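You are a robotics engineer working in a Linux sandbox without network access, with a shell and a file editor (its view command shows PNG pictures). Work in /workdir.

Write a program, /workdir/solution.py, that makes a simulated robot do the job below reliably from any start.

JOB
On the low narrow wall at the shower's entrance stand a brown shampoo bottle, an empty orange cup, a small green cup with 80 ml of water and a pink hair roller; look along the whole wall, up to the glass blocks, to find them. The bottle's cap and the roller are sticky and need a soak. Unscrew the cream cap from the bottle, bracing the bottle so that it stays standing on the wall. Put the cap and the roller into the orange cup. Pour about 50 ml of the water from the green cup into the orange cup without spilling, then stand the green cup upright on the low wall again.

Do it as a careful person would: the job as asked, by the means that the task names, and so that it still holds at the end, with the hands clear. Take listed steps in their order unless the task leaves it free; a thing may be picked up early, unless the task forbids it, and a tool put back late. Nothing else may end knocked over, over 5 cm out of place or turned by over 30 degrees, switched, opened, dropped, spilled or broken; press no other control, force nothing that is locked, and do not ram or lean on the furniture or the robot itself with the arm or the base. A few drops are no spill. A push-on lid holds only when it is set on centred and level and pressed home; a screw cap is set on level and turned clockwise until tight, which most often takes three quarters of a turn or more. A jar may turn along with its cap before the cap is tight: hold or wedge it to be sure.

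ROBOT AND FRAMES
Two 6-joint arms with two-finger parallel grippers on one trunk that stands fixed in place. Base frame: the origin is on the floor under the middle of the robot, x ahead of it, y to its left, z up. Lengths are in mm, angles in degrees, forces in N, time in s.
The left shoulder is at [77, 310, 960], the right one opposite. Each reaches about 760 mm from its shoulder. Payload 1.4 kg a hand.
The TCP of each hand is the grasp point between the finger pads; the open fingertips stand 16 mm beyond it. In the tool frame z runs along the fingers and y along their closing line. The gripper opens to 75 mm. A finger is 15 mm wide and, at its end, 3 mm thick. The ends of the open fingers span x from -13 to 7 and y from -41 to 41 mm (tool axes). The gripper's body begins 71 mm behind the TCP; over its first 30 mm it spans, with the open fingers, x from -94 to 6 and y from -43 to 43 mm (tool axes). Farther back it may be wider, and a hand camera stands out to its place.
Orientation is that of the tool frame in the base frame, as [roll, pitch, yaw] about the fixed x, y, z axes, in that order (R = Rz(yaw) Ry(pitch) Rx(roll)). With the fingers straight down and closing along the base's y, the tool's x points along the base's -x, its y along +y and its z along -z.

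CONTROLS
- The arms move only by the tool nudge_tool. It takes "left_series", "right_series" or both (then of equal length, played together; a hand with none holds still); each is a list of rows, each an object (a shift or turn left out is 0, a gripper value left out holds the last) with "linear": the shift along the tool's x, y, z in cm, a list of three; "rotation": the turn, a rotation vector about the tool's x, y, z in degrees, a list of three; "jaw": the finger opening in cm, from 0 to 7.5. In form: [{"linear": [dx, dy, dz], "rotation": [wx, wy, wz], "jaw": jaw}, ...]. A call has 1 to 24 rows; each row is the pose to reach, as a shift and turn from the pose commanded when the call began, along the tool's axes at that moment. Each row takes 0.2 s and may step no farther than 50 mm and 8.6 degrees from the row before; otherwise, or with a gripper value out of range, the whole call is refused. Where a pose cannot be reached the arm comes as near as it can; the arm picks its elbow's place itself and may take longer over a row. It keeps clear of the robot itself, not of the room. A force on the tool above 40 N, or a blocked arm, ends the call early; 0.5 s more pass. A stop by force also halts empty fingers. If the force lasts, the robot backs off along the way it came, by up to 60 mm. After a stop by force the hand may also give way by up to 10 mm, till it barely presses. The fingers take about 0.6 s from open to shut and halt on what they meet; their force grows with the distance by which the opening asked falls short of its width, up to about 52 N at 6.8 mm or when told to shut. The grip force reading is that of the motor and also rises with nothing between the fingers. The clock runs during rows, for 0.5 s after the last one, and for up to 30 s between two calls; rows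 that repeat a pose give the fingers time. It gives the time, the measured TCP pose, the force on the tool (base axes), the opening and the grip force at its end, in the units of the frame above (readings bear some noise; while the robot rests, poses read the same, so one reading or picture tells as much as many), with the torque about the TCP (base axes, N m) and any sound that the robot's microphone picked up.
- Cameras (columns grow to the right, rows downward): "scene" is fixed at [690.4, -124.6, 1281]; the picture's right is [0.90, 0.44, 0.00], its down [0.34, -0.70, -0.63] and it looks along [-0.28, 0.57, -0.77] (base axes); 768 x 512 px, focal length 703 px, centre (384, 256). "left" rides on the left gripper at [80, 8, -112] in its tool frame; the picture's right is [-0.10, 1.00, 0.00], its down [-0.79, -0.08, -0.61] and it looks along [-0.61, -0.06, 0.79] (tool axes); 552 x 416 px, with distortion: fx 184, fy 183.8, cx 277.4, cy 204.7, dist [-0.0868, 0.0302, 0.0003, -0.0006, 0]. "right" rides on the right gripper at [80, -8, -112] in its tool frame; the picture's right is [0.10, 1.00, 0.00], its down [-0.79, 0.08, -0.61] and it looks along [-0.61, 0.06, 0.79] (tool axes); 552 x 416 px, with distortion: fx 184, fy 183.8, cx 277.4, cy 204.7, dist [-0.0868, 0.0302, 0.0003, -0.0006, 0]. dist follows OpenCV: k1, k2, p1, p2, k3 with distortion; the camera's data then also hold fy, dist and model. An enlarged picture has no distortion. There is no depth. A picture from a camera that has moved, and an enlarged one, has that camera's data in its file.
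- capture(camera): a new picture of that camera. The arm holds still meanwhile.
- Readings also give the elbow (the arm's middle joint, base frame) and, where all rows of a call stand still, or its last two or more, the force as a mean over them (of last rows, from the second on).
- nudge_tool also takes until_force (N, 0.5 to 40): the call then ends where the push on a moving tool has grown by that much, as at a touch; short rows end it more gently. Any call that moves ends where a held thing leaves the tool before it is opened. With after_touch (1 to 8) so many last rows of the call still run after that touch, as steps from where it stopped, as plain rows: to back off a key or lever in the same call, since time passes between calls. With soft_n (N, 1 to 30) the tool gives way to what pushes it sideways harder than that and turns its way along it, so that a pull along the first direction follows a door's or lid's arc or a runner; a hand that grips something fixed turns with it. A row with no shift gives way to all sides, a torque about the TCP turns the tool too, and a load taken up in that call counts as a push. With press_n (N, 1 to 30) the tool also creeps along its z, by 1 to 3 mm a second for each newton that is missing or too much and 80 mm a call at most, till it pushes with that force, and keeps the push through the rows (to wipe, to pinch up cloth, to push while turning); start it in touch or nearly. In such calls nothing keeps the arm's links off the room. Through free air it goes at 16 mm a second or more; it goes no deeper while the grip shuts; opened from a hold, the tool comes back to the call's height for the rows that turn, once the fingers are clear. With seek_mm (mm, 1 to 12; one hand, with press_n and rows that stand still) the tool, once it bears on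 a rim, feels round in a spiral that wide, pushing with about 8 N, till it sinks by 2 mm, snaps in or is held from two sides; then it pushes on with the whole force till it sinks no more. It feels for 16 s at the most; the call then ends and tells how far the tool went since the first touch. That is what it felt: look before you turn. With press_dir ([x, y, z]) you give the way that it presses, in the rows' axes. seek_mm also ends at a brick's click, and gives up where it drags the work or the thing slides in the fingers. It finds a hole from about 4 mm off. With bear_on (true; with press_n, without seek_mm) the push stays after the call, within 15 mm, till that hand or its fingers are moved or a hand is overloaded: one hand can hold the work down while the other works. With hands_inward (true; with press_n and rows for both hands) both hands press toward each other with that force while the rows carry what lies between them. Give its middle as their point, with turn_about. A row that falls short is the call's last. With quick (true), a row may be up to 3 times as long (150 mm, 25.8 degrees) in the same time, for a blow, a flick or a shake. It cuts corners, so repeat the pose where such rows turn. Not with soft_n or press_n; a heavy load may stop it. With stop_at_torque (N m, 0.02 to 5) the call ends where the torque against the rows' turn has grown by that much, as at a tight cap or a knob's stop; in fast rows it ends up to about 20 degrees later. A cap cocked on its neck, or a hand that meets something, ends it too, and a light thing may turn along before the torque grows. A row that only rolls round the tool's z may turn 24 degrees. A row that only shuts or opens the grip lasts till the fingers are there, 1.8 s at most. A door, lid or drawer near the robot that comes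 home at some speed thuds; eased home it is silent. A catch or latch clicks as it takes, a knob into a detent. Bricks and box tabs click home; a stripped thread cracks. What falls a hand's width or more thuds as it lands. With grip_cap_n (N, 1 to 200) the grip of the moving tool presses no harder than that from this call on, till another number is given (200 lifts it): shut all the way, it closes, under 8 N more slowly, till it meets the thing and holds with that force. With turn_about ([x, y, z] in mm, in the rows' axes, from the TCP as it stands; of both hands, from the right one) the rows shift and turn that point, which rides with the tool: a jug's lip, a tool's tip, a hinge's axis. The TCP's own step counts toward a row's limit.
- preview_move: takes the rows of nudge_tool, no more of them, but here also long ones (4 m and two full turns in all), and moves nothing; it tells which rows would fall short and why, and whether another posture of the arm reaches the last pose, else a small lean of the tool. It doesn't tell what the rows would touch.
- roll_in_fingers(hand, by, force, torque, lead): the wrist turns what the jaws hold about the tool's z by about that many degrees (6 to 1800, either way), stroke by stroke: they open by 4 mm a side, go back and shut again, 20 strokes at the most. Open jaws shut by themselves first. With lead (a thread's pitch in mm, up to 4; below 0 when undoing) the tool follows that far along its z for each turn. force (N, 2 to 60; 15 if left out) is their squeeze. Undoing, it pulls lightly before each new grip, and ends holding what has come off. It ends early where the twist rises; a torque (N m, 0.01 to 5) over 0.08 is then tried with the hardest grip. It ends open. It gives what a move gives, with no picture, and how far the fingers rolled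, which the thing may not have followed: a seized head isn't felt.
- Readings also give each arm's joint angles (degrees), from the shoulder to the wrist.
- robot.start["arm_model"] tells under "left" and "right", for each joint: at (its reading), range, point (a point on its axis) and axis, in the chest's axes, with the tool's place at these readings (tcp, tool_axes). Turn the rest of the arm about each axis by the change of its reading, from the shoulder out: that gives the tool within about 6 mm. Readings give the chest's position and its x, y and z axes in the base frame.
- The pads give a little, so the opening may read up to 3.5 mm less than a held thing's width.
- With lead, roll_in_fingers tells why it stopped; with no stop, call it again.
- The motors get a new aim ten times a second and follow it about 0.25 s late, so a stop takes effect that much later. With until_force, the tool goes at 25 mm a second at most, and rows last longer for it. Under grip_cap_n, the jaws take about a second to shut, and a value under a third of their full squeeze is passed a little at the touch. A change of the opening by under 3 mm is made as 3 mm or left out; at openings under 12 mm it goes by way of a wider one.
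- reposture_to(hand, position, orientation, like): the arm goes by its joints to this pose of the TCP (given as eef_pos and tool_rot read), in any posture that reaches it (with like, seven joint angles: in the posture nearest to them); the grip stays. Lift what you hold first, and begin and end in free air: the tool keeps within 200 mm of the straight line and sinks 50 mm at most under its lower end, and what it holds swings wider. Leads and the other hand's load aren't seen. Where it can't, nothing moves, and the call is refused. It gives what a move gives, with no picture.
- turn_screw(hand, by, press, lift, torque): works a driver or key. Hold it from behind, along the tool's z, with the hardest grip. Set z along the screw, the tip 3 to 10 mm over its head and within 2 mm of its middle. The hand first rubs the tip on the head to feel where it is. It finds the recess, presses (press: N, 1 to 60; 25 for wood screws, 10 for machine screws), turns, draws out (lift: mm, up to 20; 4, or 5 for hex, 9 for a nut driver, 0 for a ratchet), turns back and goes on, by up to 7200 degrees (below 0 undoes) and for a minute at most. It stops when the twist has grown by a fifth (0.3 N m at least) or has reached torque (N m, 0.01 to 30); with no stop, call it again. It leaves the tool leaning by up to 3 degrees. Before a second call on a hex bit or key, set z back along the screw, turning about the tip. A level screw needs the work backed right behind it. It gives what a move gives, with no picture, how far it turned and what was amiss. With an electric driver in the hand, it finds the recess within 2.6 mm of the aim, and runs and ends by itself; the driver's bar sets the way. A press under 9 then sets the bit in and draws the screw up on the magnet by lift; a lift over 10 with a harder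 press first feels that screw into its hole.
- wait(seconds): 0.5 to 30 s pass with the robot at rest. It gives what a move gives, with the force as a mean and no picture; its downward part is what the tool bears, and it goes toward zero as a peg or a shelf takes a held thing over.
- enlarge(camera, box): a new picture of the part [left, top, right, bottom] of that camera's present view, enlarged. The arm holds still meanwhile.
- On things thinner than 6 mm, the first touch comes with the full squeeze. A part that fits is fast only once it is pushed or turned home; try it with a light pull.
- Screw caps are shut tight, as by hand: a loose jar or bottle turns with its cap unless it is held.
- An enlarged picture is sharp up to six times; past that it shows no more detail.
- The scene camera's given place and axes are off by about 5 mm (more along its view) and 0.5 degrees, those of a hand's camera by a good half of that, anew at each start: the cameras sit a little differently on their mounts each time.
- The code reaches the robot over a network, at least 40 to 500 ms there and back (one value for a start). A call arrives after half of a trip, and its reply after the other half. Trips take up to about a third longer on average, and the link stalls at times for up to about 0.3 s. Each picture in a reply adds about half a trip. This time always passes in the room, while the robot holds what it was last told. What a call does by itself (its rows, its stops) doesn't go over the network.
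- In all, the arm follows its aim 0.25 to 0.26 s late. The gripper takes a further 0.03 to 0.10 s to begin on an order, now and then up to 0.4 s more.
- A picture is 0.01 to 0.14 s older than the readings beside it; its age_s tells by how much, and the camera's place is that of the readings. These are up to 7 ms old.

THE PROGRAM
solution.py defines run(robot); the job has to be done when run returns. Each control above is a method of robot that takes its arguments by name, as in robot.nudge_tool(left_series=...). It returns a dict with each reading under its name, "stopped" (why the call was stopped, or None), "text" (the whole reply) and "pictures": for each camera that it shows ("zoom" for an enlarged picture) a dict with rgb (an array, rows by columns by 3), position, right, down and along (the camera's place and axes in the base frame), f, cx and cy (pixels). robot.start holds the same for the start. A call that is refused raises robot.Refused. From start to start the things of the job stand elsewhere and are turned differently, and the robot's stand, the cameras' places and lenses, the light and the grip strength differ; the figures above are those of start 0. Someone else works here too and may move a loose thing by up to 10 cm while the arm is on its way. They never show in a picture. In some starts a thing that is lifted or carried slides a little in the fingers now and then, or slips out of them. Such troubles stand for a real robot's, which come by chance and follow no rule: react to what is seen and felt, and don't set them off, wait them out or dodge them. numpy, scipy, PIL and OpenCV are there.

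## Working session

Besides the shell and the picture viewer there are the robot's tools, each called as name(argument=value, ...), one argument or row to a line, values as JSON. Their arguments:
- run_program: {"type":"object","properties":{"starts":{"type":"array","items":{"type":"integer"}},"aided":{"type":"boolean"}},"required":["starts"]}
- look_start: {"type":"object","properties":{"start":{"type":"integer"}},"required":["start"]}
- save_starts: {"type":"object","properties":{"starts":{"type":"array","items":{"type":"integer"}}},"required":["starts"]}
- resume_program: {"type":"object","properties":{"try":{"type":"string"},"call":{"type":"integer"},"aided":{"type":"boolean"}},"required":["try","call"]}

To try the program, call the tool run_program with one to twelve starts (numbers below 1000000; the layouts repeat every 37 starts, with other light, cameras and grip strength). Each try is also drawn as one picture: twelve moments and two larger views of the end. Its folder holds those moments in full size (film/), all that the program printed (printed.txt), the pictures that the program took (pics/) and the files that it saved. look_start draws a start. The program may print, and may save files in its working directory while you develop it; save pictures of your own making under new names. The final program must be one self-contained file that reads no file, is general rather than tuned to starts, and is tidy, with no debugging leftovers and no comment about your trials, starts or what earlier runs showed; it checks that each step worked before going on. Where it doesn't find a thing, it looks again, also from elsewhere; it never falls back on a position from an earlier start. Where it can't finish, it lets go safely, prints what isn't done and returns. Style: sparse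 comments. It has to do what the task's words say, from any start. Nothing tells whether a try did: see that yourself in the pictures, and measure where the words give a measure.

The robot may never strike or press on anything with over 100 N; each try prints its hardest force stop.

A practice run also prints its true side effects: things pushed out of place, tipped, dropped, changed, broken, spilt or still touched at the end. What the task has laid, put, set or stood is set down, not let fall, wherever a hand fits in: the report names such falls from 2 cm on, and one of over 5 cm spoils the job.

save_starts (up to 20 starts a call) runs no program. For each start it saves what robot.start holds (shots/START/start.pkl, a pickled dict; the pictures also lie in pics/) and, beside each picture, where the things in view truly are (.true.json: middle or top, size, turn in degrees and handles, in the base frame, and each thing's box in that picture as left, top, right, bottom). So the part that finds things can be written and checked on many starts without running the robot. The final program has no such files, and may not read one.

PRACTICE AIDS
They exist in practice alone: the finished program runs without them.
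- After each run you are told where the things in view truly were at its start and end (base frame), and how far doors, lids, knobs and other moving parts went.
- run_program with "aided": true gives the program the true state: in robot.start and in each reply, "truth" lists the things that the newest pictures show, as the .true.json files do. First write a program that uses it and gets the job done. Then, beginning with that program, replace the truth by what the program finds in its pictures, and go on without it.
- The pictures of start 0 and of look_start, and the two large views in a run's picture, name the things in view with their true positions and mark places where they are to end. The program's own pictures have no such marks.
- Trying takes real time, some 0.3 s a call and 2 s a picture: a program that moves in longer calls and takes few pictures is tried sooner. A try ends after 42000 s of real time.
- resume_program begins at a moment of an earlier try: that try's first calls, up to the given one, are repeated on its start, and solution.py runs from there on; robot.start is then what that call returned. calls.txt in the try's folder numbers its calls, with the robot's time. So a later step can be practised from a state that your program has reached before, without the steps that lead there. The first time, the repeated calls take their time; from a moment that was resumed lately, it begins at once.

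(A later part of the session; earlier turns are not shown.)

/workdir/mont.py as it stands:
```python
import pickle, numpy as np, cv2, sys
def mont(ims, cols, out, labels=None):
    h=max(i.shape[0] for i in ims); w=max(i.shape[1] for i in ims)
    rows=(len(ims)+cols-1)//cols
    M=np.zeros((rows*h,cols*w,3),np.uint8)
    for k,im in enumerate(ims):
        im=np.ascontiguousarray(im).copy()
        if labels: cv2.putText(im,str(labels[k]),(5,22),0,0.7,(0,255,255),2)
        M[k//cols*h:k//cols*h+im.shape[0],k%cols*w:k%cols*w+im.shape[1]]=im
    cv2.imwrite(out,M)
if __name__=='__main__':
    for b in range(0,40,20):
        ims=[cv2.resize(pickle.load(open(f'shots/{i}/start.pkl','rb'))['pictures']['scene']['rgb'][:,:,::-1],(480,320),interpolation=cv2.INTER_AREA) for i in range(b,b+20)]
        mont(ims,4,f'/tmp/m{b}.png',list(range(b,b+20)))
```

View /tmp/m0.png

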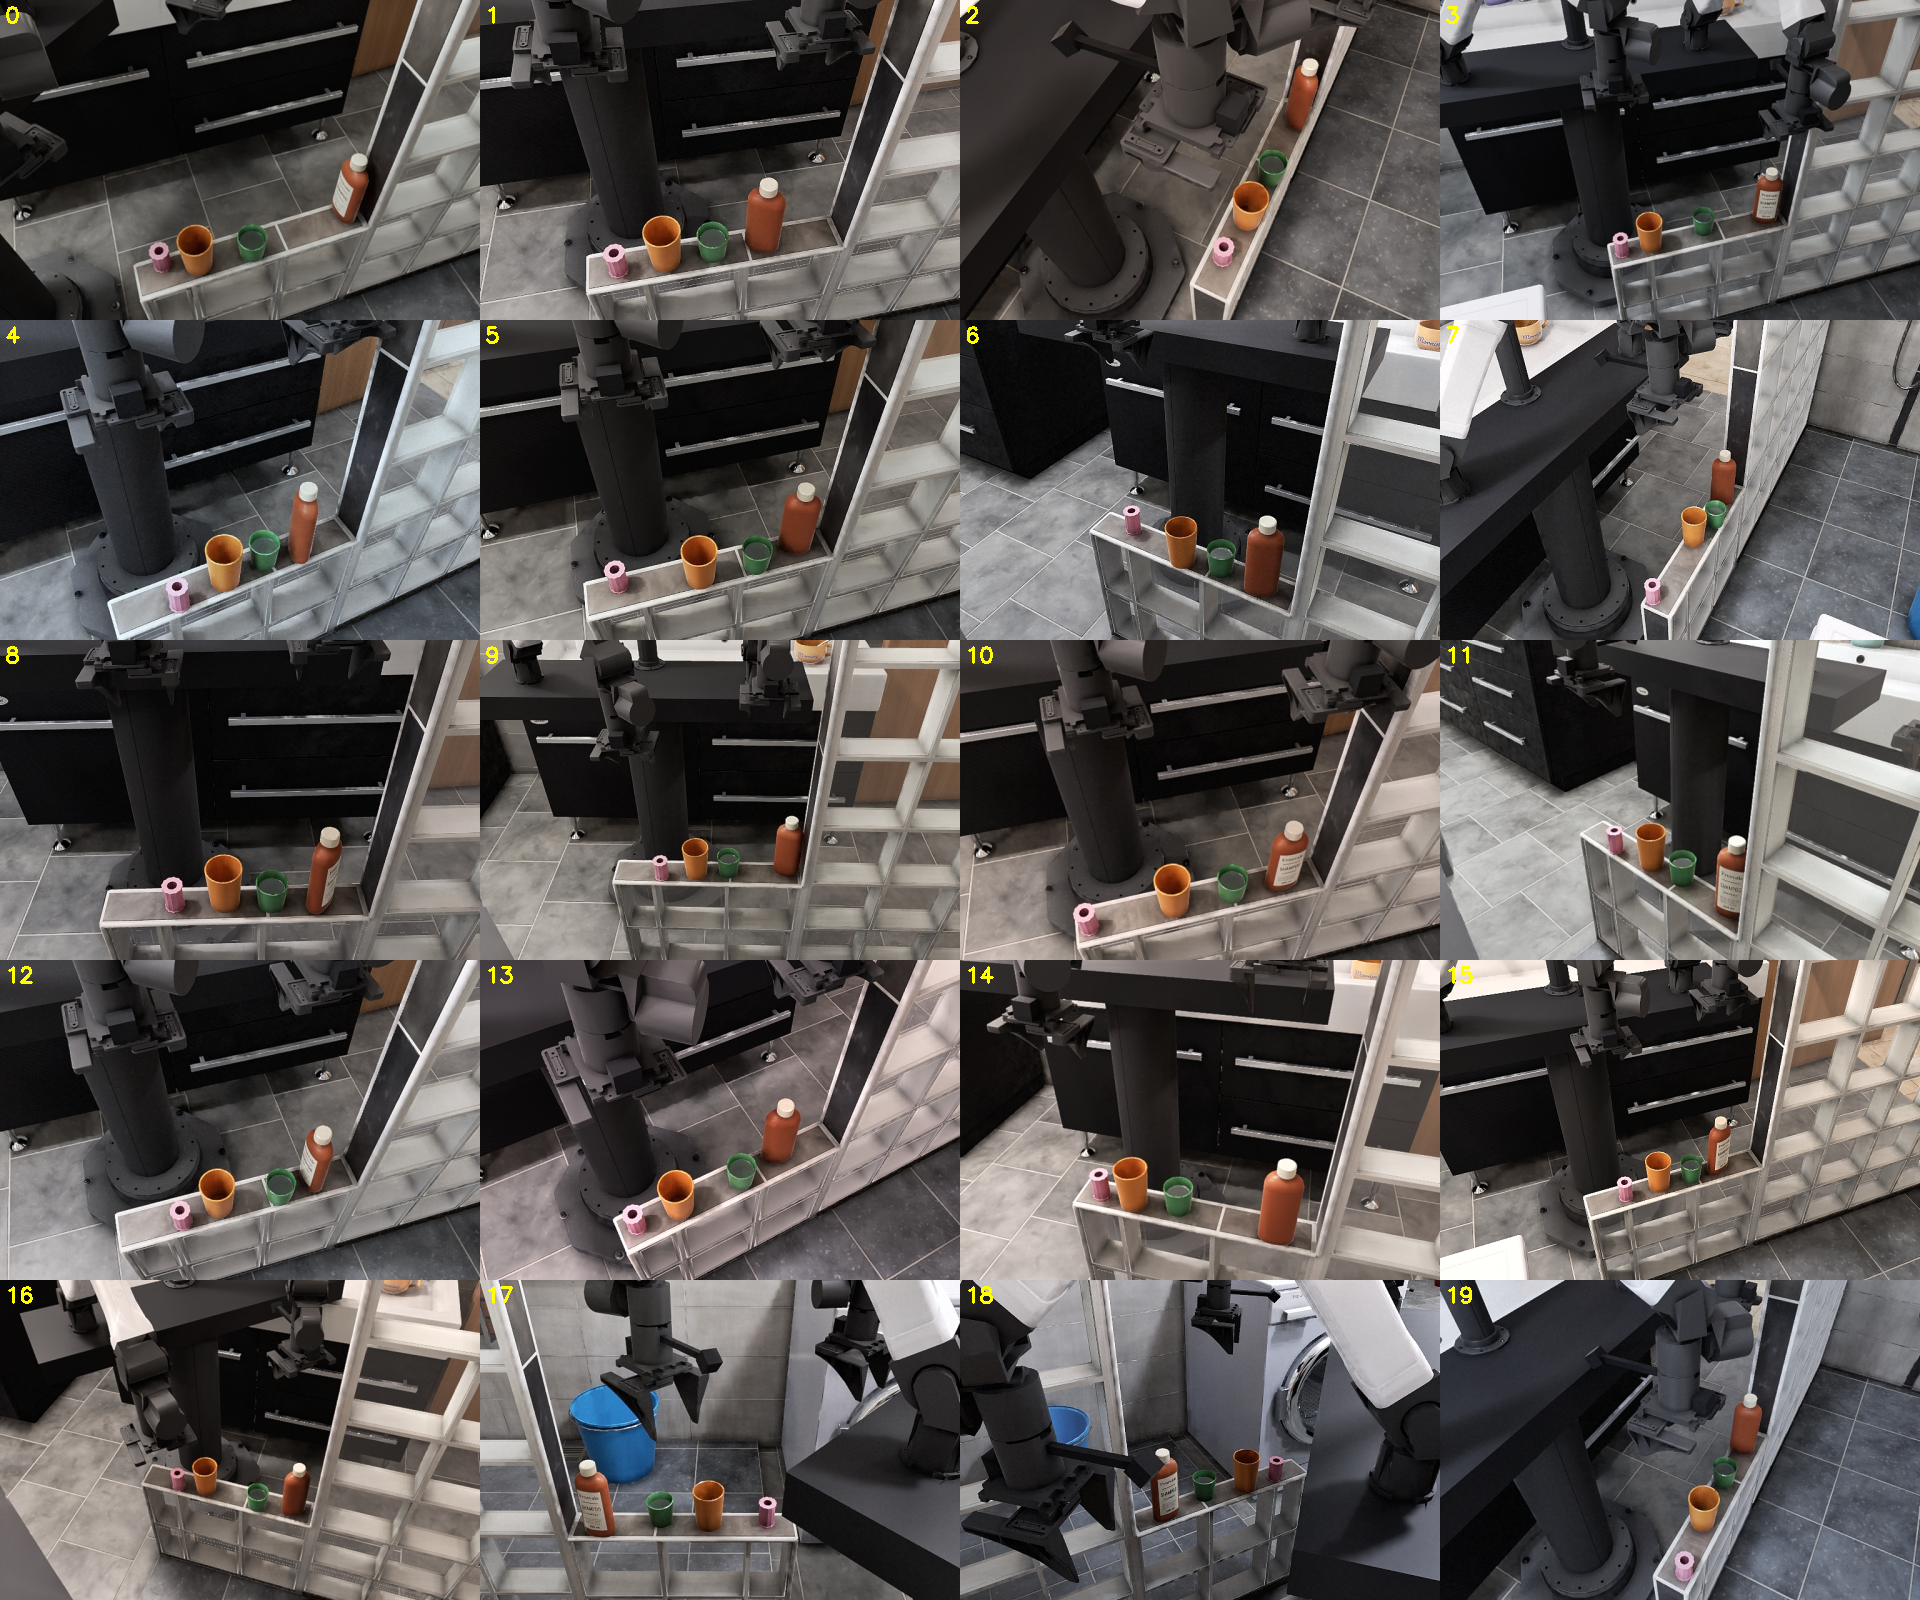

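View /tmp/m20.png

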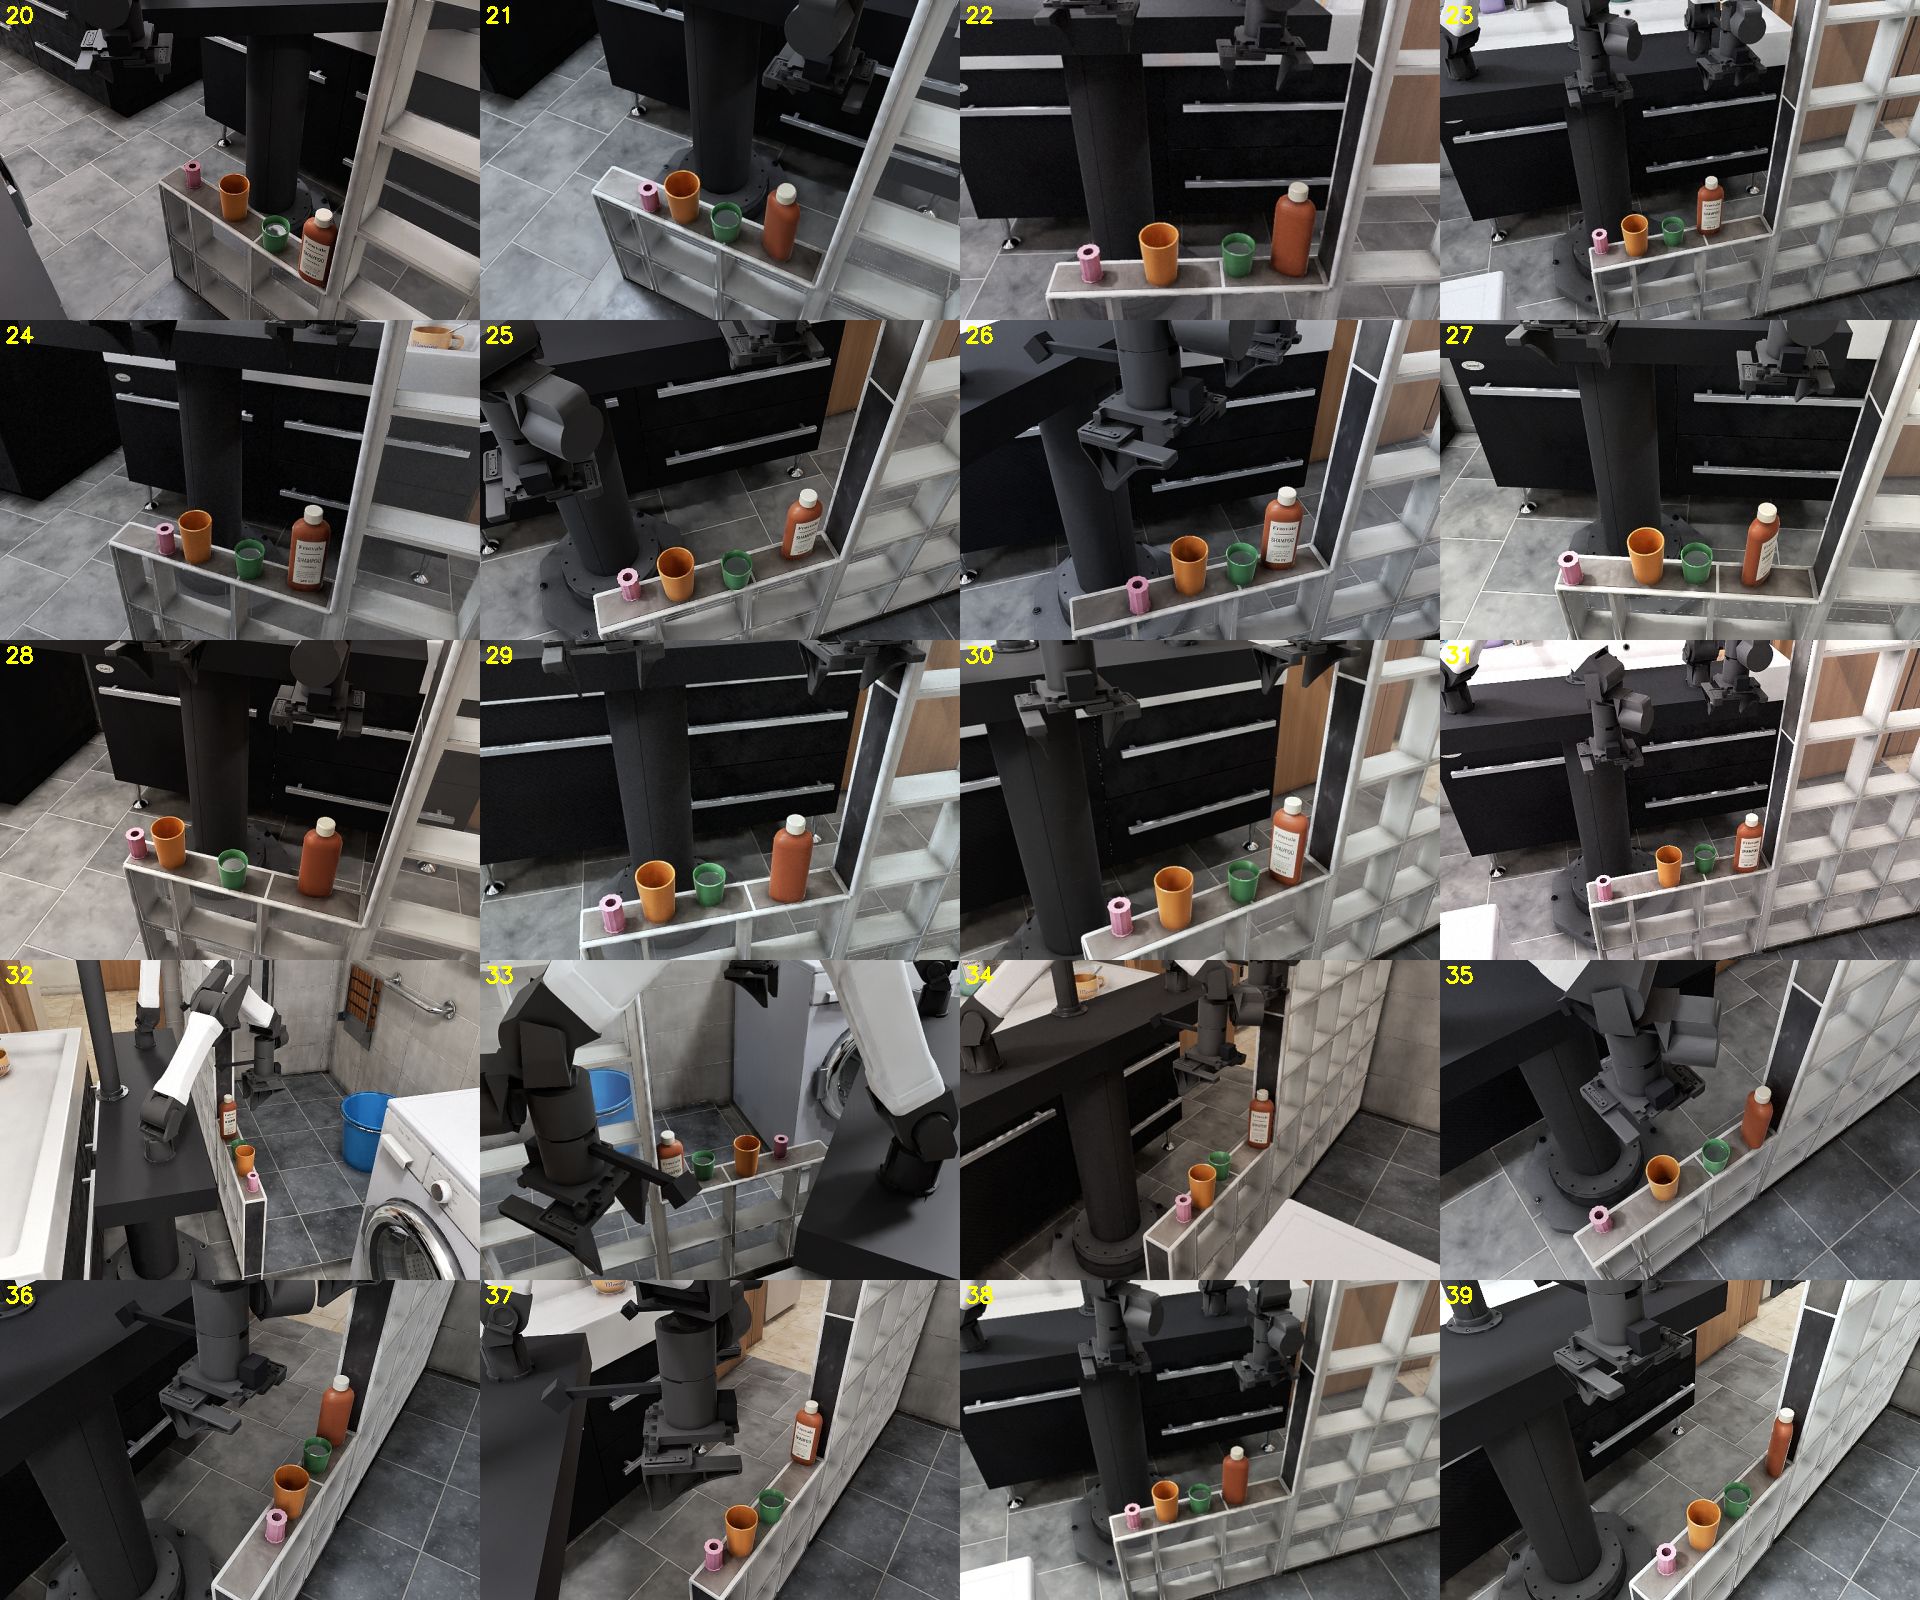

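```bash
mkdir -p /workdir/dev && cd /workdir/dev && cat > base.py <<'E'
import numpy as np, cv2, pickle, time
from scipy.spatial.transform import Rotation as Rot
from scipy.optimize import least_squares
np.set_printoptions(precision=1, suppress=True, linewidth=200)

def rv(v): return Rot.from_rotvec(np.asarray(v,float)).as_matrix()
def rlog(R): return Rot.from_matrix(R).as_rotvec()
def unit(v):
    v=np.asarray(v,float); return v/np.linalg.norm(v)
def rpy2R(r): return Rot.from_euler('xyz',r,degrees=True).as_matrix()
def R2rpy(R): return Rot.from_matrix(R).as_euler('xyz',degrees=True)
def frame(z,x):
    z=unit(z); x=np.asarray(x,float); x=unit(x-z*(x@z)); return np.column_stack([x,np.cross(z,x),z])

class Kin:
    def __init__(s,start,side):
        m=start['arm_model'][side]; k=[0,1,3,4,5,6]
        o=np.array(start['chest position'],float)
        s.q0=np.radians(np.array(m['at'])[k]); s.lim=np.radians(np.array(m['range'])[k])
        s.pt=np.array(m['point'])[k]+o; s.ax=np.array([unit(a) for a in np.array(m['axis'])[k]])
        s.p0=np.array(m['tcp'])+o; s.R0=np.array(m['tool_axes']).T
        u,_,vt=np.linalg.svd(s.R0); s.R0=u@vt
        s.K=np.array([[[0,-a[2],a[1]],[a[2],0,-a[0]],[-a[1],a[0],0]] for a in s.ax]); s.K2=s.K@s.K
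    def fk(s,q,full=False):
        R=np.eye(3); t=np.zeros(3); P=[];A=[]
        d=q-s.q0
        Rs=np.eye(3)+np.sin(d)[:,None,None]*s.K+(1-np.cos(d))[:,None,None]*s.K2
        for i in range(6):
            P.append(R@s.pt[i]+t); A.append(R@s.ax[i])
            R=R@Rs[i]; t=P[-1]-R@s.pt[i]
        p=R@s.p0+t; Rt=R@s.R0
        return (p,Rt,np.array(P),np.array(A)) if full else (p,Rt)
    def ik(s,p,R,q,it=60):
        q=q.copy()
        for _ in range(it):
            pp,RR,P,A=s.fk(q,True)
            e=np.r_[p-pp,200*rlog(R@RR.T)]
            if np.abs(e).max()<0.05: break
            J=np.vstack([np.cross(A,pp-P).T,200*A.T])
            dq=np.linalg.solve(J.T@J+100*np.eye(6),J.T@e)
            dq*=min(1,0.4/np.abs(dq).max())
            q=np.clip(q+dq,s.lim[:,0],s.lim[:,1])
        return q,np.linalg.norm(e)

def pose(r,side): return np.array(r[side+'_eef_pos'],float), rpy2R(r[side+'_tool_rot'])
def joints(r,side): return np.radians(np.array(r[side+'_joint angles'])[[0,1,3,4,5,6]])
def row(p0,R0,p,R,jaw=None):
    d={'linear':(R0.T@(p-p0)/10).tolist(),'rotation':np.degrees(rlog(R0.T@R)).tolist()}
    if jaw is not None: d['jaw']=jaw/10
    return d
def save(name,obj): pickle.dump(obj,open(name+'.pkl','wb'))
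E
cat > e1.py <<'E'
def run(robot):
    r=robot.start
    print(r.keys()); print(r.get('truth'))
    print([a for a in dir(robot) if not a.startswith('_')])
    p0,R0=pose(r,'right')
    for y in [200,260,320]:
        z=unit([0.43*np.cos(.7),0.9*np.cos(.7),-np.sin(.7)])
        R=frame(z,[0,0,-1]); p=np.array([345,y,570.])
        t=time.time()
        o=robot.preview_move(right_series=[row(p0,R0,p,R)])
        print(y,time.time()-t,{k:v for k,v in o.items() if k!='pictures'})
    t=time.time()
    o=robot.nudge_tool(right_series=[{'linear':[0,0,i]} for i in range(1,6)])
    print(time.time()-t,{k:v for k,v in o.items() if k!='pictures'},o['pictures'].keys())
    t=time.time()
    o=robot.wait(seconds=1)
    print(time.time()-t,{k:v for k,v in o.items() if k!='pictures'},o['pictures'].keys())
    t=time.time()
    o=robot.capture(camera='scene')
    print(time.time()-t,{k:v for k,v in o.items() if k!='pictures'},o['pictures'].keys())
    t=time.time()
    o=robot.enlarge(camera='scene',box=[150,300,500,480])
    print(time.time()-t,{k:v for k,v in o.items() if k!='pictures'},{k:(v.shape if k=='rgb' else v) for k,v in o['pictures']['zoom'].items()})
    t=time.time()
    o=robot.enlarge(camera='right',box=[150,100,400,350])
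    print(time.time()-t,{k:v for k,v in o.items() if k!='pictures'},{k:(v.shape if k=='rgb' else v) for k,v in o['pictures']['zoom'].items()})
    o=robot.enlarge(camera='right',box=[0,0,552,416])
    print(time.time()-t,{k:(v.shape if k=='rgb' else v) for k,v in o['pictures']['zoom'].items()})
    o=robot.reposture_to(hand='right',position=[350,-100,700],orientation=[180,0,180])
    print({k:v for k,v in o.items() if k!='pictures'})
E
cat base.py e1.py > ../solution.py
```

```text
(no output)
```

run_program(
  starts=[1],
  aided=true,
)

```text
start 1: the program ran to its end; ended at 5 s after 10 calls; force stops 0; side effects: none; picture: runs/003_start1/film.png
truly, at the start (base frame, mm): shampoo bottle middle [351.0, 266.0, 521.0], turned -117.0 degrees; shampoo bottle cap middle [351.0, 266.0, 615.0], turned -117.0 degrees; rinsing cup middle [348.0, 76.0, 488.0], turned 55.0 degrees; heated roller middle [354.0, -14.0, 470.0], turned 17.0 degrees; dosing cup middle [350.0, 168.0, 470.0], turned 0.0 degrees; shower ledge top [350.0, 180.0, 440.0], turned 0.0 degrees
truly, at the end (base frame, mm): shampoo bottle middle [351.0, 266.0, 521.0], turned -117.0 degrees; shampoo bottle cap middle [351.0, 266.0, 615.0], turned -117.0 degrees; rinsing cup middle [348.0, 76.0, 488.0], turned 55.0 degrees; heated roller middle [354.0, -14.0, 470.0], turned 17.0 degrees; dosing cup middle [350.0, 168.0, 470.0], turned 0.0 degrees; shower ledge top [350.0, 180.0, 440.0], turned 0.0 degrees; washing machine soap drawer middle [766.0, -294.0, 770.0], slid to 0.0 (shut 0.0, open 200.0)
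truly, parts that move: washing machine soap drawer slides from 0 (shut) to 200 (open) mm: 0 at the start, 0 to 0 on the way, 0 at the end
': (417, 552, 3)}
{'stopped': None, 'text': 't: 4.8\nleft_eef_pos: [259.5, 329.1, 805.4]\nleft_tool_rot: [-179.5, -0.4, 179.3]\nleft_contact_force: [-1.2, -0.4, -0.1]\nleft_ft_torque: [0.01, -0.03, -0.03]\nleft_opening: 75.0\nleft_grasp_force: 0.1\nleft_joint angles: [-7.0, 9.8, 0.0, 137.8, 32.9, 89.6, -7.7]\nleft_elbow: [125.0, 307.9, 1220.0]\nright_eef_pos: [356.4, -98.5, 703.9]\nright_tool_rot: [179.5, 1.1, 179.4]\nright_contact_force: [3.1, 1.4, -1.3]\nright_ft_torque: [-0.02, 0.05, -0.09]\nright_opening: 75.0\nright_grasp_force: 0.0\nright_joint angles: [30.6, 49.5, 0.0, 102.0, 27.4, 90.2, 31.2]\nright_elbow: [250.0, -187.0, 1131.8]\nchest position: [0.0, 0.0, 959.9]\nchest axes: [[1.0, 0.0, 0.0], [0.0, 1.0, 0.0], [0.0, 0.0, 1.0]]', 't': 4.8, 'left_eef_pos': [259.5, 329.1, 805.4], 'left_tool_rot': [-179.5, -0.4, 179.3], 'left_contact_force': [-1.2, -0.4, -0.1], 'left_ft_torque': [0.01, -0.03, -0.03], 'left_opening': 75.0, 'left_grasp_force': 0.1, 'left_joint angles': [-7.0, 9.8, 0.0, 137.8, 32.9, 89.6, -7.7], 'left_elbow': [125.0, 307.9, 1220.0], 'right_eef_pos': [356.4, -98.5, 703.9], 'right_tool_rot': [179.5, 1.1, 179.4], 'right_contact_force': [3.1, 1.4, -1.3], 'right_ft_torque': [-0.02, 0.05, -0.09], 'right_opening': 75.0, 'right_grasp_force': 0.0, 'right_joint angles': [30.6, 49.5, 0.0, 102.0, 27.4, 90.2, 31.2], 'right_elbow': [250.0, -187.0, 1131.8], 'chest position': [0.0, 0.0, 959.9], 'chest axes': [[1.0, 0.0, 0.0], [0.0, 1.0, 0.0], [0.0, 0.0, 1.0]], 'truth': [{'name': 'shampoo bottle', 'centre': [351.0, 266.0, 521.0], 'size': [68.0, 41.0, 162.0], 'yaw': -117.0, 'tilt': 0, 'foot_top_z': [440.0, 602.0]}, {'name': 'shampoo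 bottle cap', 'centre': [351.0, 266.0, 615.0], 'size': [31.0, 31.0, 22.0], 'yaw': -117.0, 'tilt': 0, 'foot_top_z': [604.0, 626.0]}, {'name': 'rinsing cup', 'centre': [348.0, 76.0, 488.0], 'size': [68.0, 66.0, 95.0], 'yaw': 55.0, 'tilt': 0, 'foot_top_z': [440.0, 535.0]}, {'name': 'heated roller', 'centre': [354.0, -14.0, 470.0], 'size': [38.0, 36.0, 60.0], 'yaw': 17.0, 'tilt': 0, 'foot_top_z': [440.0, 500.0]}, {'name': 'dosing cup', 'centre': [350.0, 168.0, 470.0], 'size': [60.0, 58.0, 60.0], 'yaw': 0.0, 'tilt': 0, 'foot_top_z': [440.0, 500.0]}, {'name': 'shower ledge', 'top': [350.0, 180.0, 440.0], 'size': [72.0, 440.0], 'yaw': 0.0}, {'name': 'washing machine soap drawer', 'centre': [766.0, -294.0, 770.0], 'handles': [[661.0, -290.0, 751.0]], 'moves': 'slides', 'axis': [-1.0, 0.0, 0.0], 'now': 0.0, 'shut_open': [0.0, 200.0]}]}
```

```bash
cd /workdir && ls -R runs/003_start1 | head -60; cut -c1-900 runs/003_start1/printed.txt; cat runs/003_start1/calls.txt | cut -c1-300
```

```text
runs/003_start1:
calls.txt
film
film.png
pics
printed.txt
solution.py

runs/003_start1/film:
00_0s.png
01_0s.png
02_0s.png
03_3s.png
04_3s.png
05_3s.png
06_3s.png
07_3s.png
08_3s.png
09_5s.png
10_5s.png
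11_5s.png

runs/003_start1/pics:
000_left.json
000_left.png
000_right.json
000_right.png
000_scene.json
000_scene.png
006_scene.json
006_scene.png
007_zoom.json
007_zoom.png
008_zoom.json
008_zoom.png
009_zoom.json
009_zoom.png
dict_keys(['stopped', 'text', 't', 'left_eef_pos', 'left_tool_rot', 'left_contact_force', 'left_ft_torque', 'left_opening', 'left_grasp_force', 'left_joint angles', 'left_elbow', 'right_eef_pos', 'right_tool_rot', 'right_contact_force', 'right_ft_torque', 'right_opening', 'right_grasp_force', 'right_joint angles', 'right_elbow', 'chest position', 'chest axes', 'truth', 'pictures', 'arm_model'])
[{'name': 'shampoo bottle', 'centre': [351.0, 266.0, 521.0], 'size': [68.0, 41.0, 162.0], 'yaw': -117.0, 'tilt': 0, 'foot_top_z': [440.0, 602.0]}, {'name': 'shampoo bottle cap', 'centre': [351.0, 266.0, 615.0], 'size': [31.0, 31.0, 22.0], 'yaw': -117.0, 'tilt': 0, 'foot_top_z': [604.0, 626.0]}, {'name': 'rinsing cup', 'centre': [348.0, 76.0, 488.0], 'size': [68.0, 66.0, 95.0], 'yaw': 55.0, 'tilt': 0, 'foot_top_z': [440.0, 535.0]}, {'name': 'heated roller', 'centre': [354.0, -14.0, 470.0], 'size': [38.0, 36.0, 60.0], 'yaw': 17.0, 'tilt': 0, 'foot_top_z': [440.0, 500.0]}, {'name': 'dosing cup', 'centre': [350.0, 168.0, 470.0], 'size': [60.0, 58.0, 60.0], 'yaw': 0.0, 'tilt': 0, 'foot_top_z': [440.0, 500.0]}, {'name': 'shower ledge', 'top': [350.0, 180.0, 440.0], 'size': [72.0, 440.0], 'yaw': 0.0}]
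['Refused', 'start']
200 0.20750188827514648 {'stopped': None, 'text': 'every row is in reach', 'every row is in reach': '', 'truth': [{'name': 'shampoo bottle', 'centre': [351.0, 266.0, 521.0], 'size': [68.0, 41.0, 162.0], 'yaw': -117.0, 'tilt': 0, 'foot_top_z': [440.0, 602.0]}, {'name': 'shampoo bottle cap', 'centre': [351.0, 266.0, 615.0], 'size': [31.0, 31.0, 22.0], 'yaw': -117.0, 'tilt': 0, 'foot_top_z': [604.0, 626.0]}, {'name': 'rinsing cup', 'centre': [348.0, 76.0, 488.0], 'size': [68.0, 66.0, 95.0], 'yaw': 55.0, 'tilt': 0, 'foot_top_z': [440.0, 535.0]}, {'name': 'heated roller', 'centre': [354.0, -14.0, 470.0], 'size': [38.0, 36.0, 60.0], 'yaw': 17.0, 'tilt': 0, 'foot_top_z': [440.0, 500.0]}, {'name': 'dosing cup', 'centre': [350.0, 168.0, 470.0], 'size': [60.0, 58.0, 60.0], 'yaw': 0.0, 'tilt': 0, 'foot_top_z': [440.0, 500.0]}, {'name': 'shower ledge', 'top': [350.0, 180.0, 440.0], 'size': [72.0, 44
260 0.146376371383667 {'stopped': None, 'text': 'every row is in reach', 'every row is in reach': '', 'truth': [{'name': 'shampoo bottle', 'centre': [351.0, 266.0, 521.0], 'size': [68.0, 41.0, 162.0], 'yaw': -117.0, 'tilt': 0, 'foot_top_z': [440.0, 602.0]}, {'name': 'shampoo bottle cap', 'centre': [351.0, 266.0, 615.0], 'size': [31.0, 31.0, 22.0], 'yaw': -117.0, 'tilt': 0, 'foot_top_z': [604.0, 626.0]}, {'name': 'rinsing cup', 'centre': [348.0, 76.0, 488.0], 'size': [68.0, 66.0, 95.0], 'yaw': 55.0, 'tilt': 0, 'foot_top_z': [440.0, 535.0]}, {'name': 'heated roller', 'centre': [354.0, -14.0, 470.0], 'size': [38.0, 36.0, 60.0], 'yaw': 17.0, 'tilt': 0, 'foot_top_z': [440.0, 500.0]}, {'name': 'dosing cup', 'centre': [350.0, 168.0, 470.0], 'size': [60.0, 58.0, 60.0], 'yaw': 0.0, 'tilt': 0, 'foot_top_z': [440.0, 500.0]}, {'name': 'shower ledge', 'top': [350.0, 180.0, 440.0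], 'size': [72.0, 440.
320 0.1920757293701172 {'stopped': None, 'text': "right hand would fall short: row 1 (row 1: the arm would meet the robot's body; short by 48.0 mm and 9.0 degrees; no clear posture reaches the last pose from here)", 'right hand would fall short': "row 1 (row 1: the arm would meet the robot's body; short by 48.0 mm and 9.0 degrees; no clear posture reaches the last pose from here)", 'truth': [{'name': 'shampoo bottle', 'centre': [351.0, 266.0, 521.0], 'size': [68.0, 41.0, 162.0], 'yaw': -117.0, 'tilt': 0, 'foot_top_z': [440.0, 602.0]}, {'name': 'shampoo bottle cap', 'centre': [351.0, 266.0, 615.0], 'size': [31.0, 31.0, 22.0], 'yaw': -117.0, 'tilt': 0, 'foot_top_z': [604.0, 626.0]}, {'name': 'rinsing cup', 'centre': [348.0, 76.0, 488.0], 'size': [68.0, 66.0, 95.0], 'yaw': 55.0, 'tilt': 0, 'foot_top_z': [440.0, 535.0]}, {'name': 'heated roller', 'centre': [354.0, -14.0, 470.0], 'size': [38.
2.2809882164001465 {'stopped': None, 'text': "t: 1.8\nleft_eef_pos: [259.4, 329.4, 805.4]\nleft_tool_rot: [-179.5, -0.4, 179.4]\nleft_contact_force: [0.0, 0.3, 0.0]\nleft_ft_torque: [0.0, 0.0, -0.02]\nleft_opening: 75.0\nleft_grasp_force: 0.0\nleft_joint angles: [-7.1, 9.8, 0.0, 137.8, 32.8, 89.6, -7.7]\nleft_elbow: [124.0, 307.9, 1219.9]\nright_eef_pos: [274.5, 20.1, 799.6]\nright_tool_rot: [179.2, 0.9, 180.0]\nright_contact_force: [-2.1, -2.6, 2.9]\nright_ft_torque: [-0.03, 0.05, -0.05]\nright_opening: 75.0\nright_grasp_force: 0.0\nright_joint angles: [51.1, 39.2, 0.0, 94.1, 45.6, 90.2, 51.1]\nright_elbow: [177.2, -155.0, 1165.1]\nright joints allow a turn about the tool's z of: [60.0, -130.0]\nchest position: [0.0, 0.0, 959.9]\nchest axes: [[1.0, 0.0, 0.0], [0.0, 1.0, 0.0], [0.0, 0.0, 1.0]]", 't': 1.8, 'left_eef_pos': [259.4, 329.4, 805.4], 'left_tool_rot': [-179.5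, -0.4, 179.4], 'lef
2.1034445762634277 {'stopped': None, 'text': 't: 3.3\nleft_eef_pos: [259.4, 329.4, 805.4]\nleft_tool_rot: [-179.5, -0.4, 179.4]\nleft_contact_force: [-0.2, 0.5, 0.3]\nleft_mean force: [-0.11, 0.13, 0.26]\nleft_ft_torque: [0.02, -0.01, 0.03]\nleft_opening: 75.0\nleft_grasp_force: 0.1\nleft_joint angles: [-7.1, 9.8, 0.0, 137.8, 32.8, 89.6, -7.7]\nleft_elbow: [124.0, 307.9, 1219.9]\nright_eef_pos: [274.2, 20.0, 799.7]\nright_tool_rot: [179.2, 0.9, 180.0]\nright_contact_force: [-1.1, -0.1, 1.8]\nright_mean force: [-0.7, -0.06, 1.63]\nright_ft_torque: [-0.01, 0.02, -0.02]\nright_opening: 75.0\nright_grasp_force: 0.1\nright_joint angles: [51.1, 39.2, 0.0, 94.1, 45.6, 90.2, 51.1]\nright_elbow: [177.2, -155.0, 1165.1]\nchest position: [0.0, 0.0, 959.9]\nchest axes: [[1.0, 0.0, 0.0], [0.0, 1.0, 0.0], [0.0, 0.0, 1.0]]', 't': 3.3, 'left_eef_pos': [259.4, 329.4, 805.4], 'left_tool_rot': [-179.5, -0.
1.0943169593811035 {'stopped': None, 'text': 'taken', 'taken': '', 'truth': [{'name': 'shampoo bottle', 'centre': [351.0, 266.0, 521.0], 'size': [68.0, 41.0, 162.0], 'yaw': -117.0, 'tilt': 0, 'foot_top_z': [440.0, 602.0]}, {'name': 'shampoo bottle cap', 'centre': [351.0, 266.0, 615.0], 'size': [31.0, 31.0, 22.0], 'yaw': -117.0, 'tilt': 0, 'foot_top_z': [604.0, 626.0]}, {'name': 'rinsing cup', 'centre': [348.0, 76.0, 488.0], 'size': [68.0, 66.0, 95.0], 'yaw': 55.0, 'tilt': 0, 'foot_top_z': [440.0, 535.0]}, {'name': 'heated roller', 'centre': [354.0, -14.0, 470.0], 'size': [38.0, 36.0, 60.0], 'yaw': 17.0, 'tilt': 0, 'foot_top_z': [440.0, 500.0]}, {'name': 'dosing cup', 'centre': [350.0, 168.0, 470.0], 'size': [60.0, 58.0, 60.0], 'yaw': 0.0, 'tilt': 0, 'foot_top_z': [440.0, 500.0]}, {'name': 'shower ledge', 'top': [350.0, 180.0, 440.0], 'size': [72.0, 440.0], 'yaw': 0.0}]}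 dict_keys(['scene
0.9455776214599609 {'stopped': None, 'text': '2.19 times; it has an f, cx and cy of its own', '2.19 times; it has an f, cx and cy of its own': '', 'truth': [{'name': 'shampoo bottle', 'centre': [351.0, 266.0, 521.0], 'size': [68.0, 41.0, 162.0], 'yaw': -117.0, 'tilt': 0, 'foot_top_z': [440.0, 602.0]}, {'name': 'shampoo bottle cap', 'centre': [351.0, 266.0, 615.0], 'size': [31.0, 31.0, 22.0], 'yaw': -117.0, 'tilt': 0, 'foot_top_z': [604.0, 626.0]}, {'name': 'rinsing cup', 'centre': [348.0, 76.0, 488.0], 'size': [68.0, 66.0, 95.0], 'yaw': 55.0, 'tilt': 0, 'foot_top_z': [440.0, 535.0]}, {'name': 'heated roller', 'centre': [354.0, -14.0, 470.0], 'size': [38.0, 36.0, 60.0], 'yaw': 17.0, 'tilt': 0, 'foot_top_z': [440.0, 500.0]}, {'name': 'dosing cup', 'centre': [350.0, 168.0, 470.0], 'size': [60.0, 58.0, 60.0], 'yaw': 0.0, 'tilt': 0, 'foot_top_z': [440.0, 500.0]}, {'name': 'shower ledge', 'top
0.7286660671234131 {'stopped': None, 'text': '1.57 times; it has an f, cx and cy of its own', '1.57 times; it has an f, cx and cy of its own': '', 'truth': [{'name': 'shampoo bottle', 'centre': [351.0, 266.0, 521.0], 'size': [68.0, 41.0, 162.0], 'yaw': -117.0, 'tilt': 0, 'foot_top_z': [440.0, 602.0]}, {'name': 'shampoo bottle cap', 'centre': [351.0, 266.0, 615.0], 'size': [31.0, 31.0, 22.0], 'yaw': -117.0, 'tilt': 0, 'foot_top_z': [604.0, 626.0]}, {'name': 'rinsing cup', 'centre': [348.0, 76.0, 488.0], 'size': [68.0, 66.0, 95.0], 'yaw': 55.0, 'tilt': 0, 'foot_top_z': [440.0, 535.0]}, {'name': 'heated roller', 'centre': [354.0, -14.0, 470.0], 'size': [38.0, 36.0, 60.0], 'yaw': 17.0, 'tilt': 0, 'foot_top_z': [440.0, 500.0]}, {'name': 'dosing cup', 'centre': [350.0, 168.0, 470.0], 'size': [60.0, 58.0, 60.0], 'yaw': 0.0, 'tilt': 0, 'foot_top_z': [440.0, 500.0]}, {'name': 'shower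 ledge', 'top
1.4958610534667969 {'position': array([192.7,  10.3, 909.7]), 'right': array([-0.1,  1. ,  0. ]), 'down': array([0.8, 0.1, 0.6]), 'along': array([ 0.6,  0.1, -0.8]), 'f': 172.9, 'cx': 276.3, 'cy': 205.5, 'age_s': 0.111, 'rgb': (417, 552, 3)}
{'stopped': None, 'text': 't: 4.8\nleft_eef_pos: [259.5, 329.1, 805.4]\nleft_tool_rot: [-179.5, -0.4, 179.3]\nleft_contact_force: [-1.2, -0.4, -0.1]\nleft_ft_torque: [0.01, -0.03, -0.03]\nleft_opening: 75.0\nleft_grasp_force: 0.1\nleft_joint angles: [-7.0, 9.8, 0.0, 137.8, 32.9, 89.6, -7.7]\nleft_elbow: [125.0, 307.9, 1220.0]\nright_eef_pos: [356.4, -98.5, 703.9]\nright_tool_rot: [179.5, 1.1, 179.4]\nright_contact_force: [3.1, 1.4, -1.3]\nright_ft_torque: [-0.02, 0.05, -0.09]\nright_opening: 75.0\nright_grasp_force: 0.0\nright_joint angles: [30.6, 49.5, 0.0, 102.0, 27.4, 90.2, 31.2]\nright_elbow: [250.0, -187.0, 1131.8]\nchest position: [0.0, 0.0, 959.9]\nchest axes: [[1.0, 0.0, 0.0], [0.0, 1.0, 0.0], [0.0, 0.0, 1.0]]', 't': 4.8, 'left_eef_pos': [259.5, 329.1, 805.4], 'left_tool_rot': [-179.5, -0.4, 179.3], 'left_contact_force': [-1.2, -0.4, -0.1], 'left_ft_torque': [0.01, -0.03, -0.03],
1 0.1 s preview_move
2 0.1 s preview_move
3 0.2 s preview_move
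4 1.8 s nudge_tool
5 3.3 s wait
6 3.4 s capture
7 3.5 s enlarge
8 3.7 s enlarge
9 3.8 s enlarge
10 4.8 s reposture_to
```

```bash
cd /workdir/dev && cat > e2.py <<'E'
def run(robot):
    r=robot.start
    cam=r['pictures']['scene']
    D=[]
    def proj(p):
        d=p-cam['position']; return np.array([cam['cx']+cam['f']*(d@cam['right'])/(d@cam['along']),cam['cy']+cam['f']*(d@cam['down'])/(d@cam['along'])])
    robot.reposture_to(hand='right',position=[300,-300,850],orientation=[180,0,180])
    p=np.array([380,280,740.])
    v=unit(p+[0,0,100]-cam['position']); z=unit(np.array([0,0,-1.])+v*v[2]); s=np.cross(z,v)
    for name,x,jaw in [('a',-v,75),('b',-v,31),('c',s,31),('d',-s,31),('e',v,31)]:
        R=frame(z,x)
        try:
            o=robot.reposture_to(hand='left',position=p.tolist(),orientation=R2rpy(R).tolist())
        except robot.Refused as e:
            print(name,'refused',e); continue
        o=robot.nudge_tool(left_series=[{'jaw':jaw/10}]*3)
        print(name,o['left_eef_pos'],o['left_tool_rot'],R2rpy(R),o['left_joint angles'],o['left_opening'],o['pictures'].keys())
        c=proj(p-z*110)
        e=robot.enlarge(camera='scene',box=[max(0,int(c[0]-230)),max(0,int(c[1]-170)),int(c[0]+230),int(c[1]+170)])
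        D.append((name,o,e['pictures']['zoom']))
    save('D',D)
E
cat base.py e2.py > ../solution.py
```

```text
(no output)
```

run_program(
  starts=[17],
  aided=true,
)

```text
start 17: the program ran to its end; ended at 13 s after 14 calls; force stops 0; side effects: none; picture: runs/004_start17/film.png
truly, at the start (base frame, mm): shampoo bottle middle [628.0, 443.0, 521.0], turned -147.0 degrees; shampoo bottle cap middle [628.0, 443.0, 615.0], turned -147.0 degrees; rinsing cup middle [478.0, 256.0, 488.0], turned -137.0 degrees; heated roller middle [387.0, 164.0, 470.0], turned 106.0 degrees; dosing cup middle [560.0, 327.0, 470.0], turned 125.0 degrees; shower ledge top [516.0, 304.0, 440.0], turned -45.0 degrees; washing machine soap drawer middle [475.0, -326.0, 770.0], slid to 0.0 (shut 0.0, open 200.0)
truly, at the end (base frame, mm): shampoo bottle middle [628.0, 443.0, 521.0], turned -147.0 degrees; shampoo bottle cap middle [628.0, 443.0, 615.0], turned -147.0 degrees; rinsing cup middle [478.0, 256.0, 488.0], turned -137.0 degrees; heated roller middle [387.0, 164.0, 470.0], turned 106.0 degrees; dosing cup middle [560.0, 327.0, 470.0], turned 125.0 degrees; shower ledge top [516.0, 304.0, 440.0], turned -45.0 degrees; washing machine program dial middle [283.0, -389.0, 776.0], turned to -0.0 degrees (shut 0.0, open 315.0); washing machine soap drawer middle [475.0, -326.0, 770.0], slid to 0.0 (shut 0.0, open 200.0); washing machine power button middle [179.0, -504.0, 760.0], slid to -0.0 (shut 0.0, open 2.0); washing machine door middle [283.0, -399.0, 442.0], turned to 0.0 degrees (shut 0.0, open 130.0)
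truly, parts that move: washing machine soap drawer slides from 0 (shut) to 200 (open) mm: 0 at the start, 0 to 0 on the way, 0 at the end; washing machine door turns from 0 (shut) to 130 (open) degrees: 0 at the start, 0 to 0 on the way, 0 at the end; washing machine program dial turns from 0 (shut) to 315 (open) degrees: -0 at the start, -0 to -0 on the way, -0 at the end; washing machine power button slides from 0 (shut) to 2 (open) mm: -0 at the start, -0 to -0 on the way, -0 at the end
a [382.0, 276.8, 742.6] [179.6, -24.8, 133.2] [180.  -25.7 132.8] [14.7, 57.0, 0.0, 86.1, 58.1, 103.2, -29.7] 75.0 dict_keys([])
b [381.1, 278.3, 741.6] [179.6, -25.0, 133.3] [180.  -25.7 132.8] [14.5, 57.1, 0.0, 86.3, 57.9, 103.3, -29.8] 31.5 dict_keys([])
c [378.1, 278.7, 736.8] [154.0, -0.6, -137.4] [ 154.3    0.  -137.2] [6.3, 54.1, 0.0, 88.9, 57.5, 106.3, 51.8] 31.5 dict_keys([])
d [378.2, 282.3, 737.4] [-153.5, 0.0, 43.3] [-154.3    0.    42.8] [16.8, 46.6, 0.0, 105.0, 51.8, 102.8, -117.3] 31.5 dict_keys([])
e refused it found no way there; nothing moved
```

```bash
cd /workdir && ls runs/004_start17 runs/004_start17/pics && cat > /tmp/v.py <<'E'
import sys; sys.path.insert(0,'/workdir/dev'); sys.path.insert(0,'/workdir')
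from base import *
from mont import mont
D=pickle.load(open('/workdir/runs/004_start17/D.pkl','rb'))
ims=[]
for name,o,c in D:
    p,R=pose(o,'left')
    im=((c['rgb'][:,:,::-1]/255.)**0.55*255).astype(np.uint8).copy()
    def proj(q):
        d=p+R@np.array(q,float)-c['position']; return tuple(np.array([c['cx']+c['f']*(d@c['right'])/(d@c['along']),c['cy']+c['f']*(d@c['down'])/(d@c['along'])]).round().astype(int))
    for a in range(-120,121,20):
        for z in range(-260,41,20):
            q=[0,a,z] if name in 'ab' else [a,0,z]
            cv2.circle(im,proj(q),2 if (a%100==0 and z%100==0) else 1,(0,0,255) if (a==0 or z==0) else (0,255,0),-1)
    ims.append(im); print(im.shape)
mont(ims,2,'/tmp/o.png')
E
python3 /tmp/v.py
```

```text
runs/004_start17:
D.pkl
calls.txt
film
film.png
pics
printed.txt
solution.py

runs/004_start17/pics:
000_left.json
000_left.png
000_right.json
000_right.png
000_scene.json
000_scene.png
004_zoom.json
004_zoom.png
008_zoom.json
008_zoom.png
011_zoom.json
011_zoom.png
015_zoom.json
015_zoom.png
(512, 768, 3)
(512, 768, 3)
(512, 768, 3)
(512, 768, 3)
```

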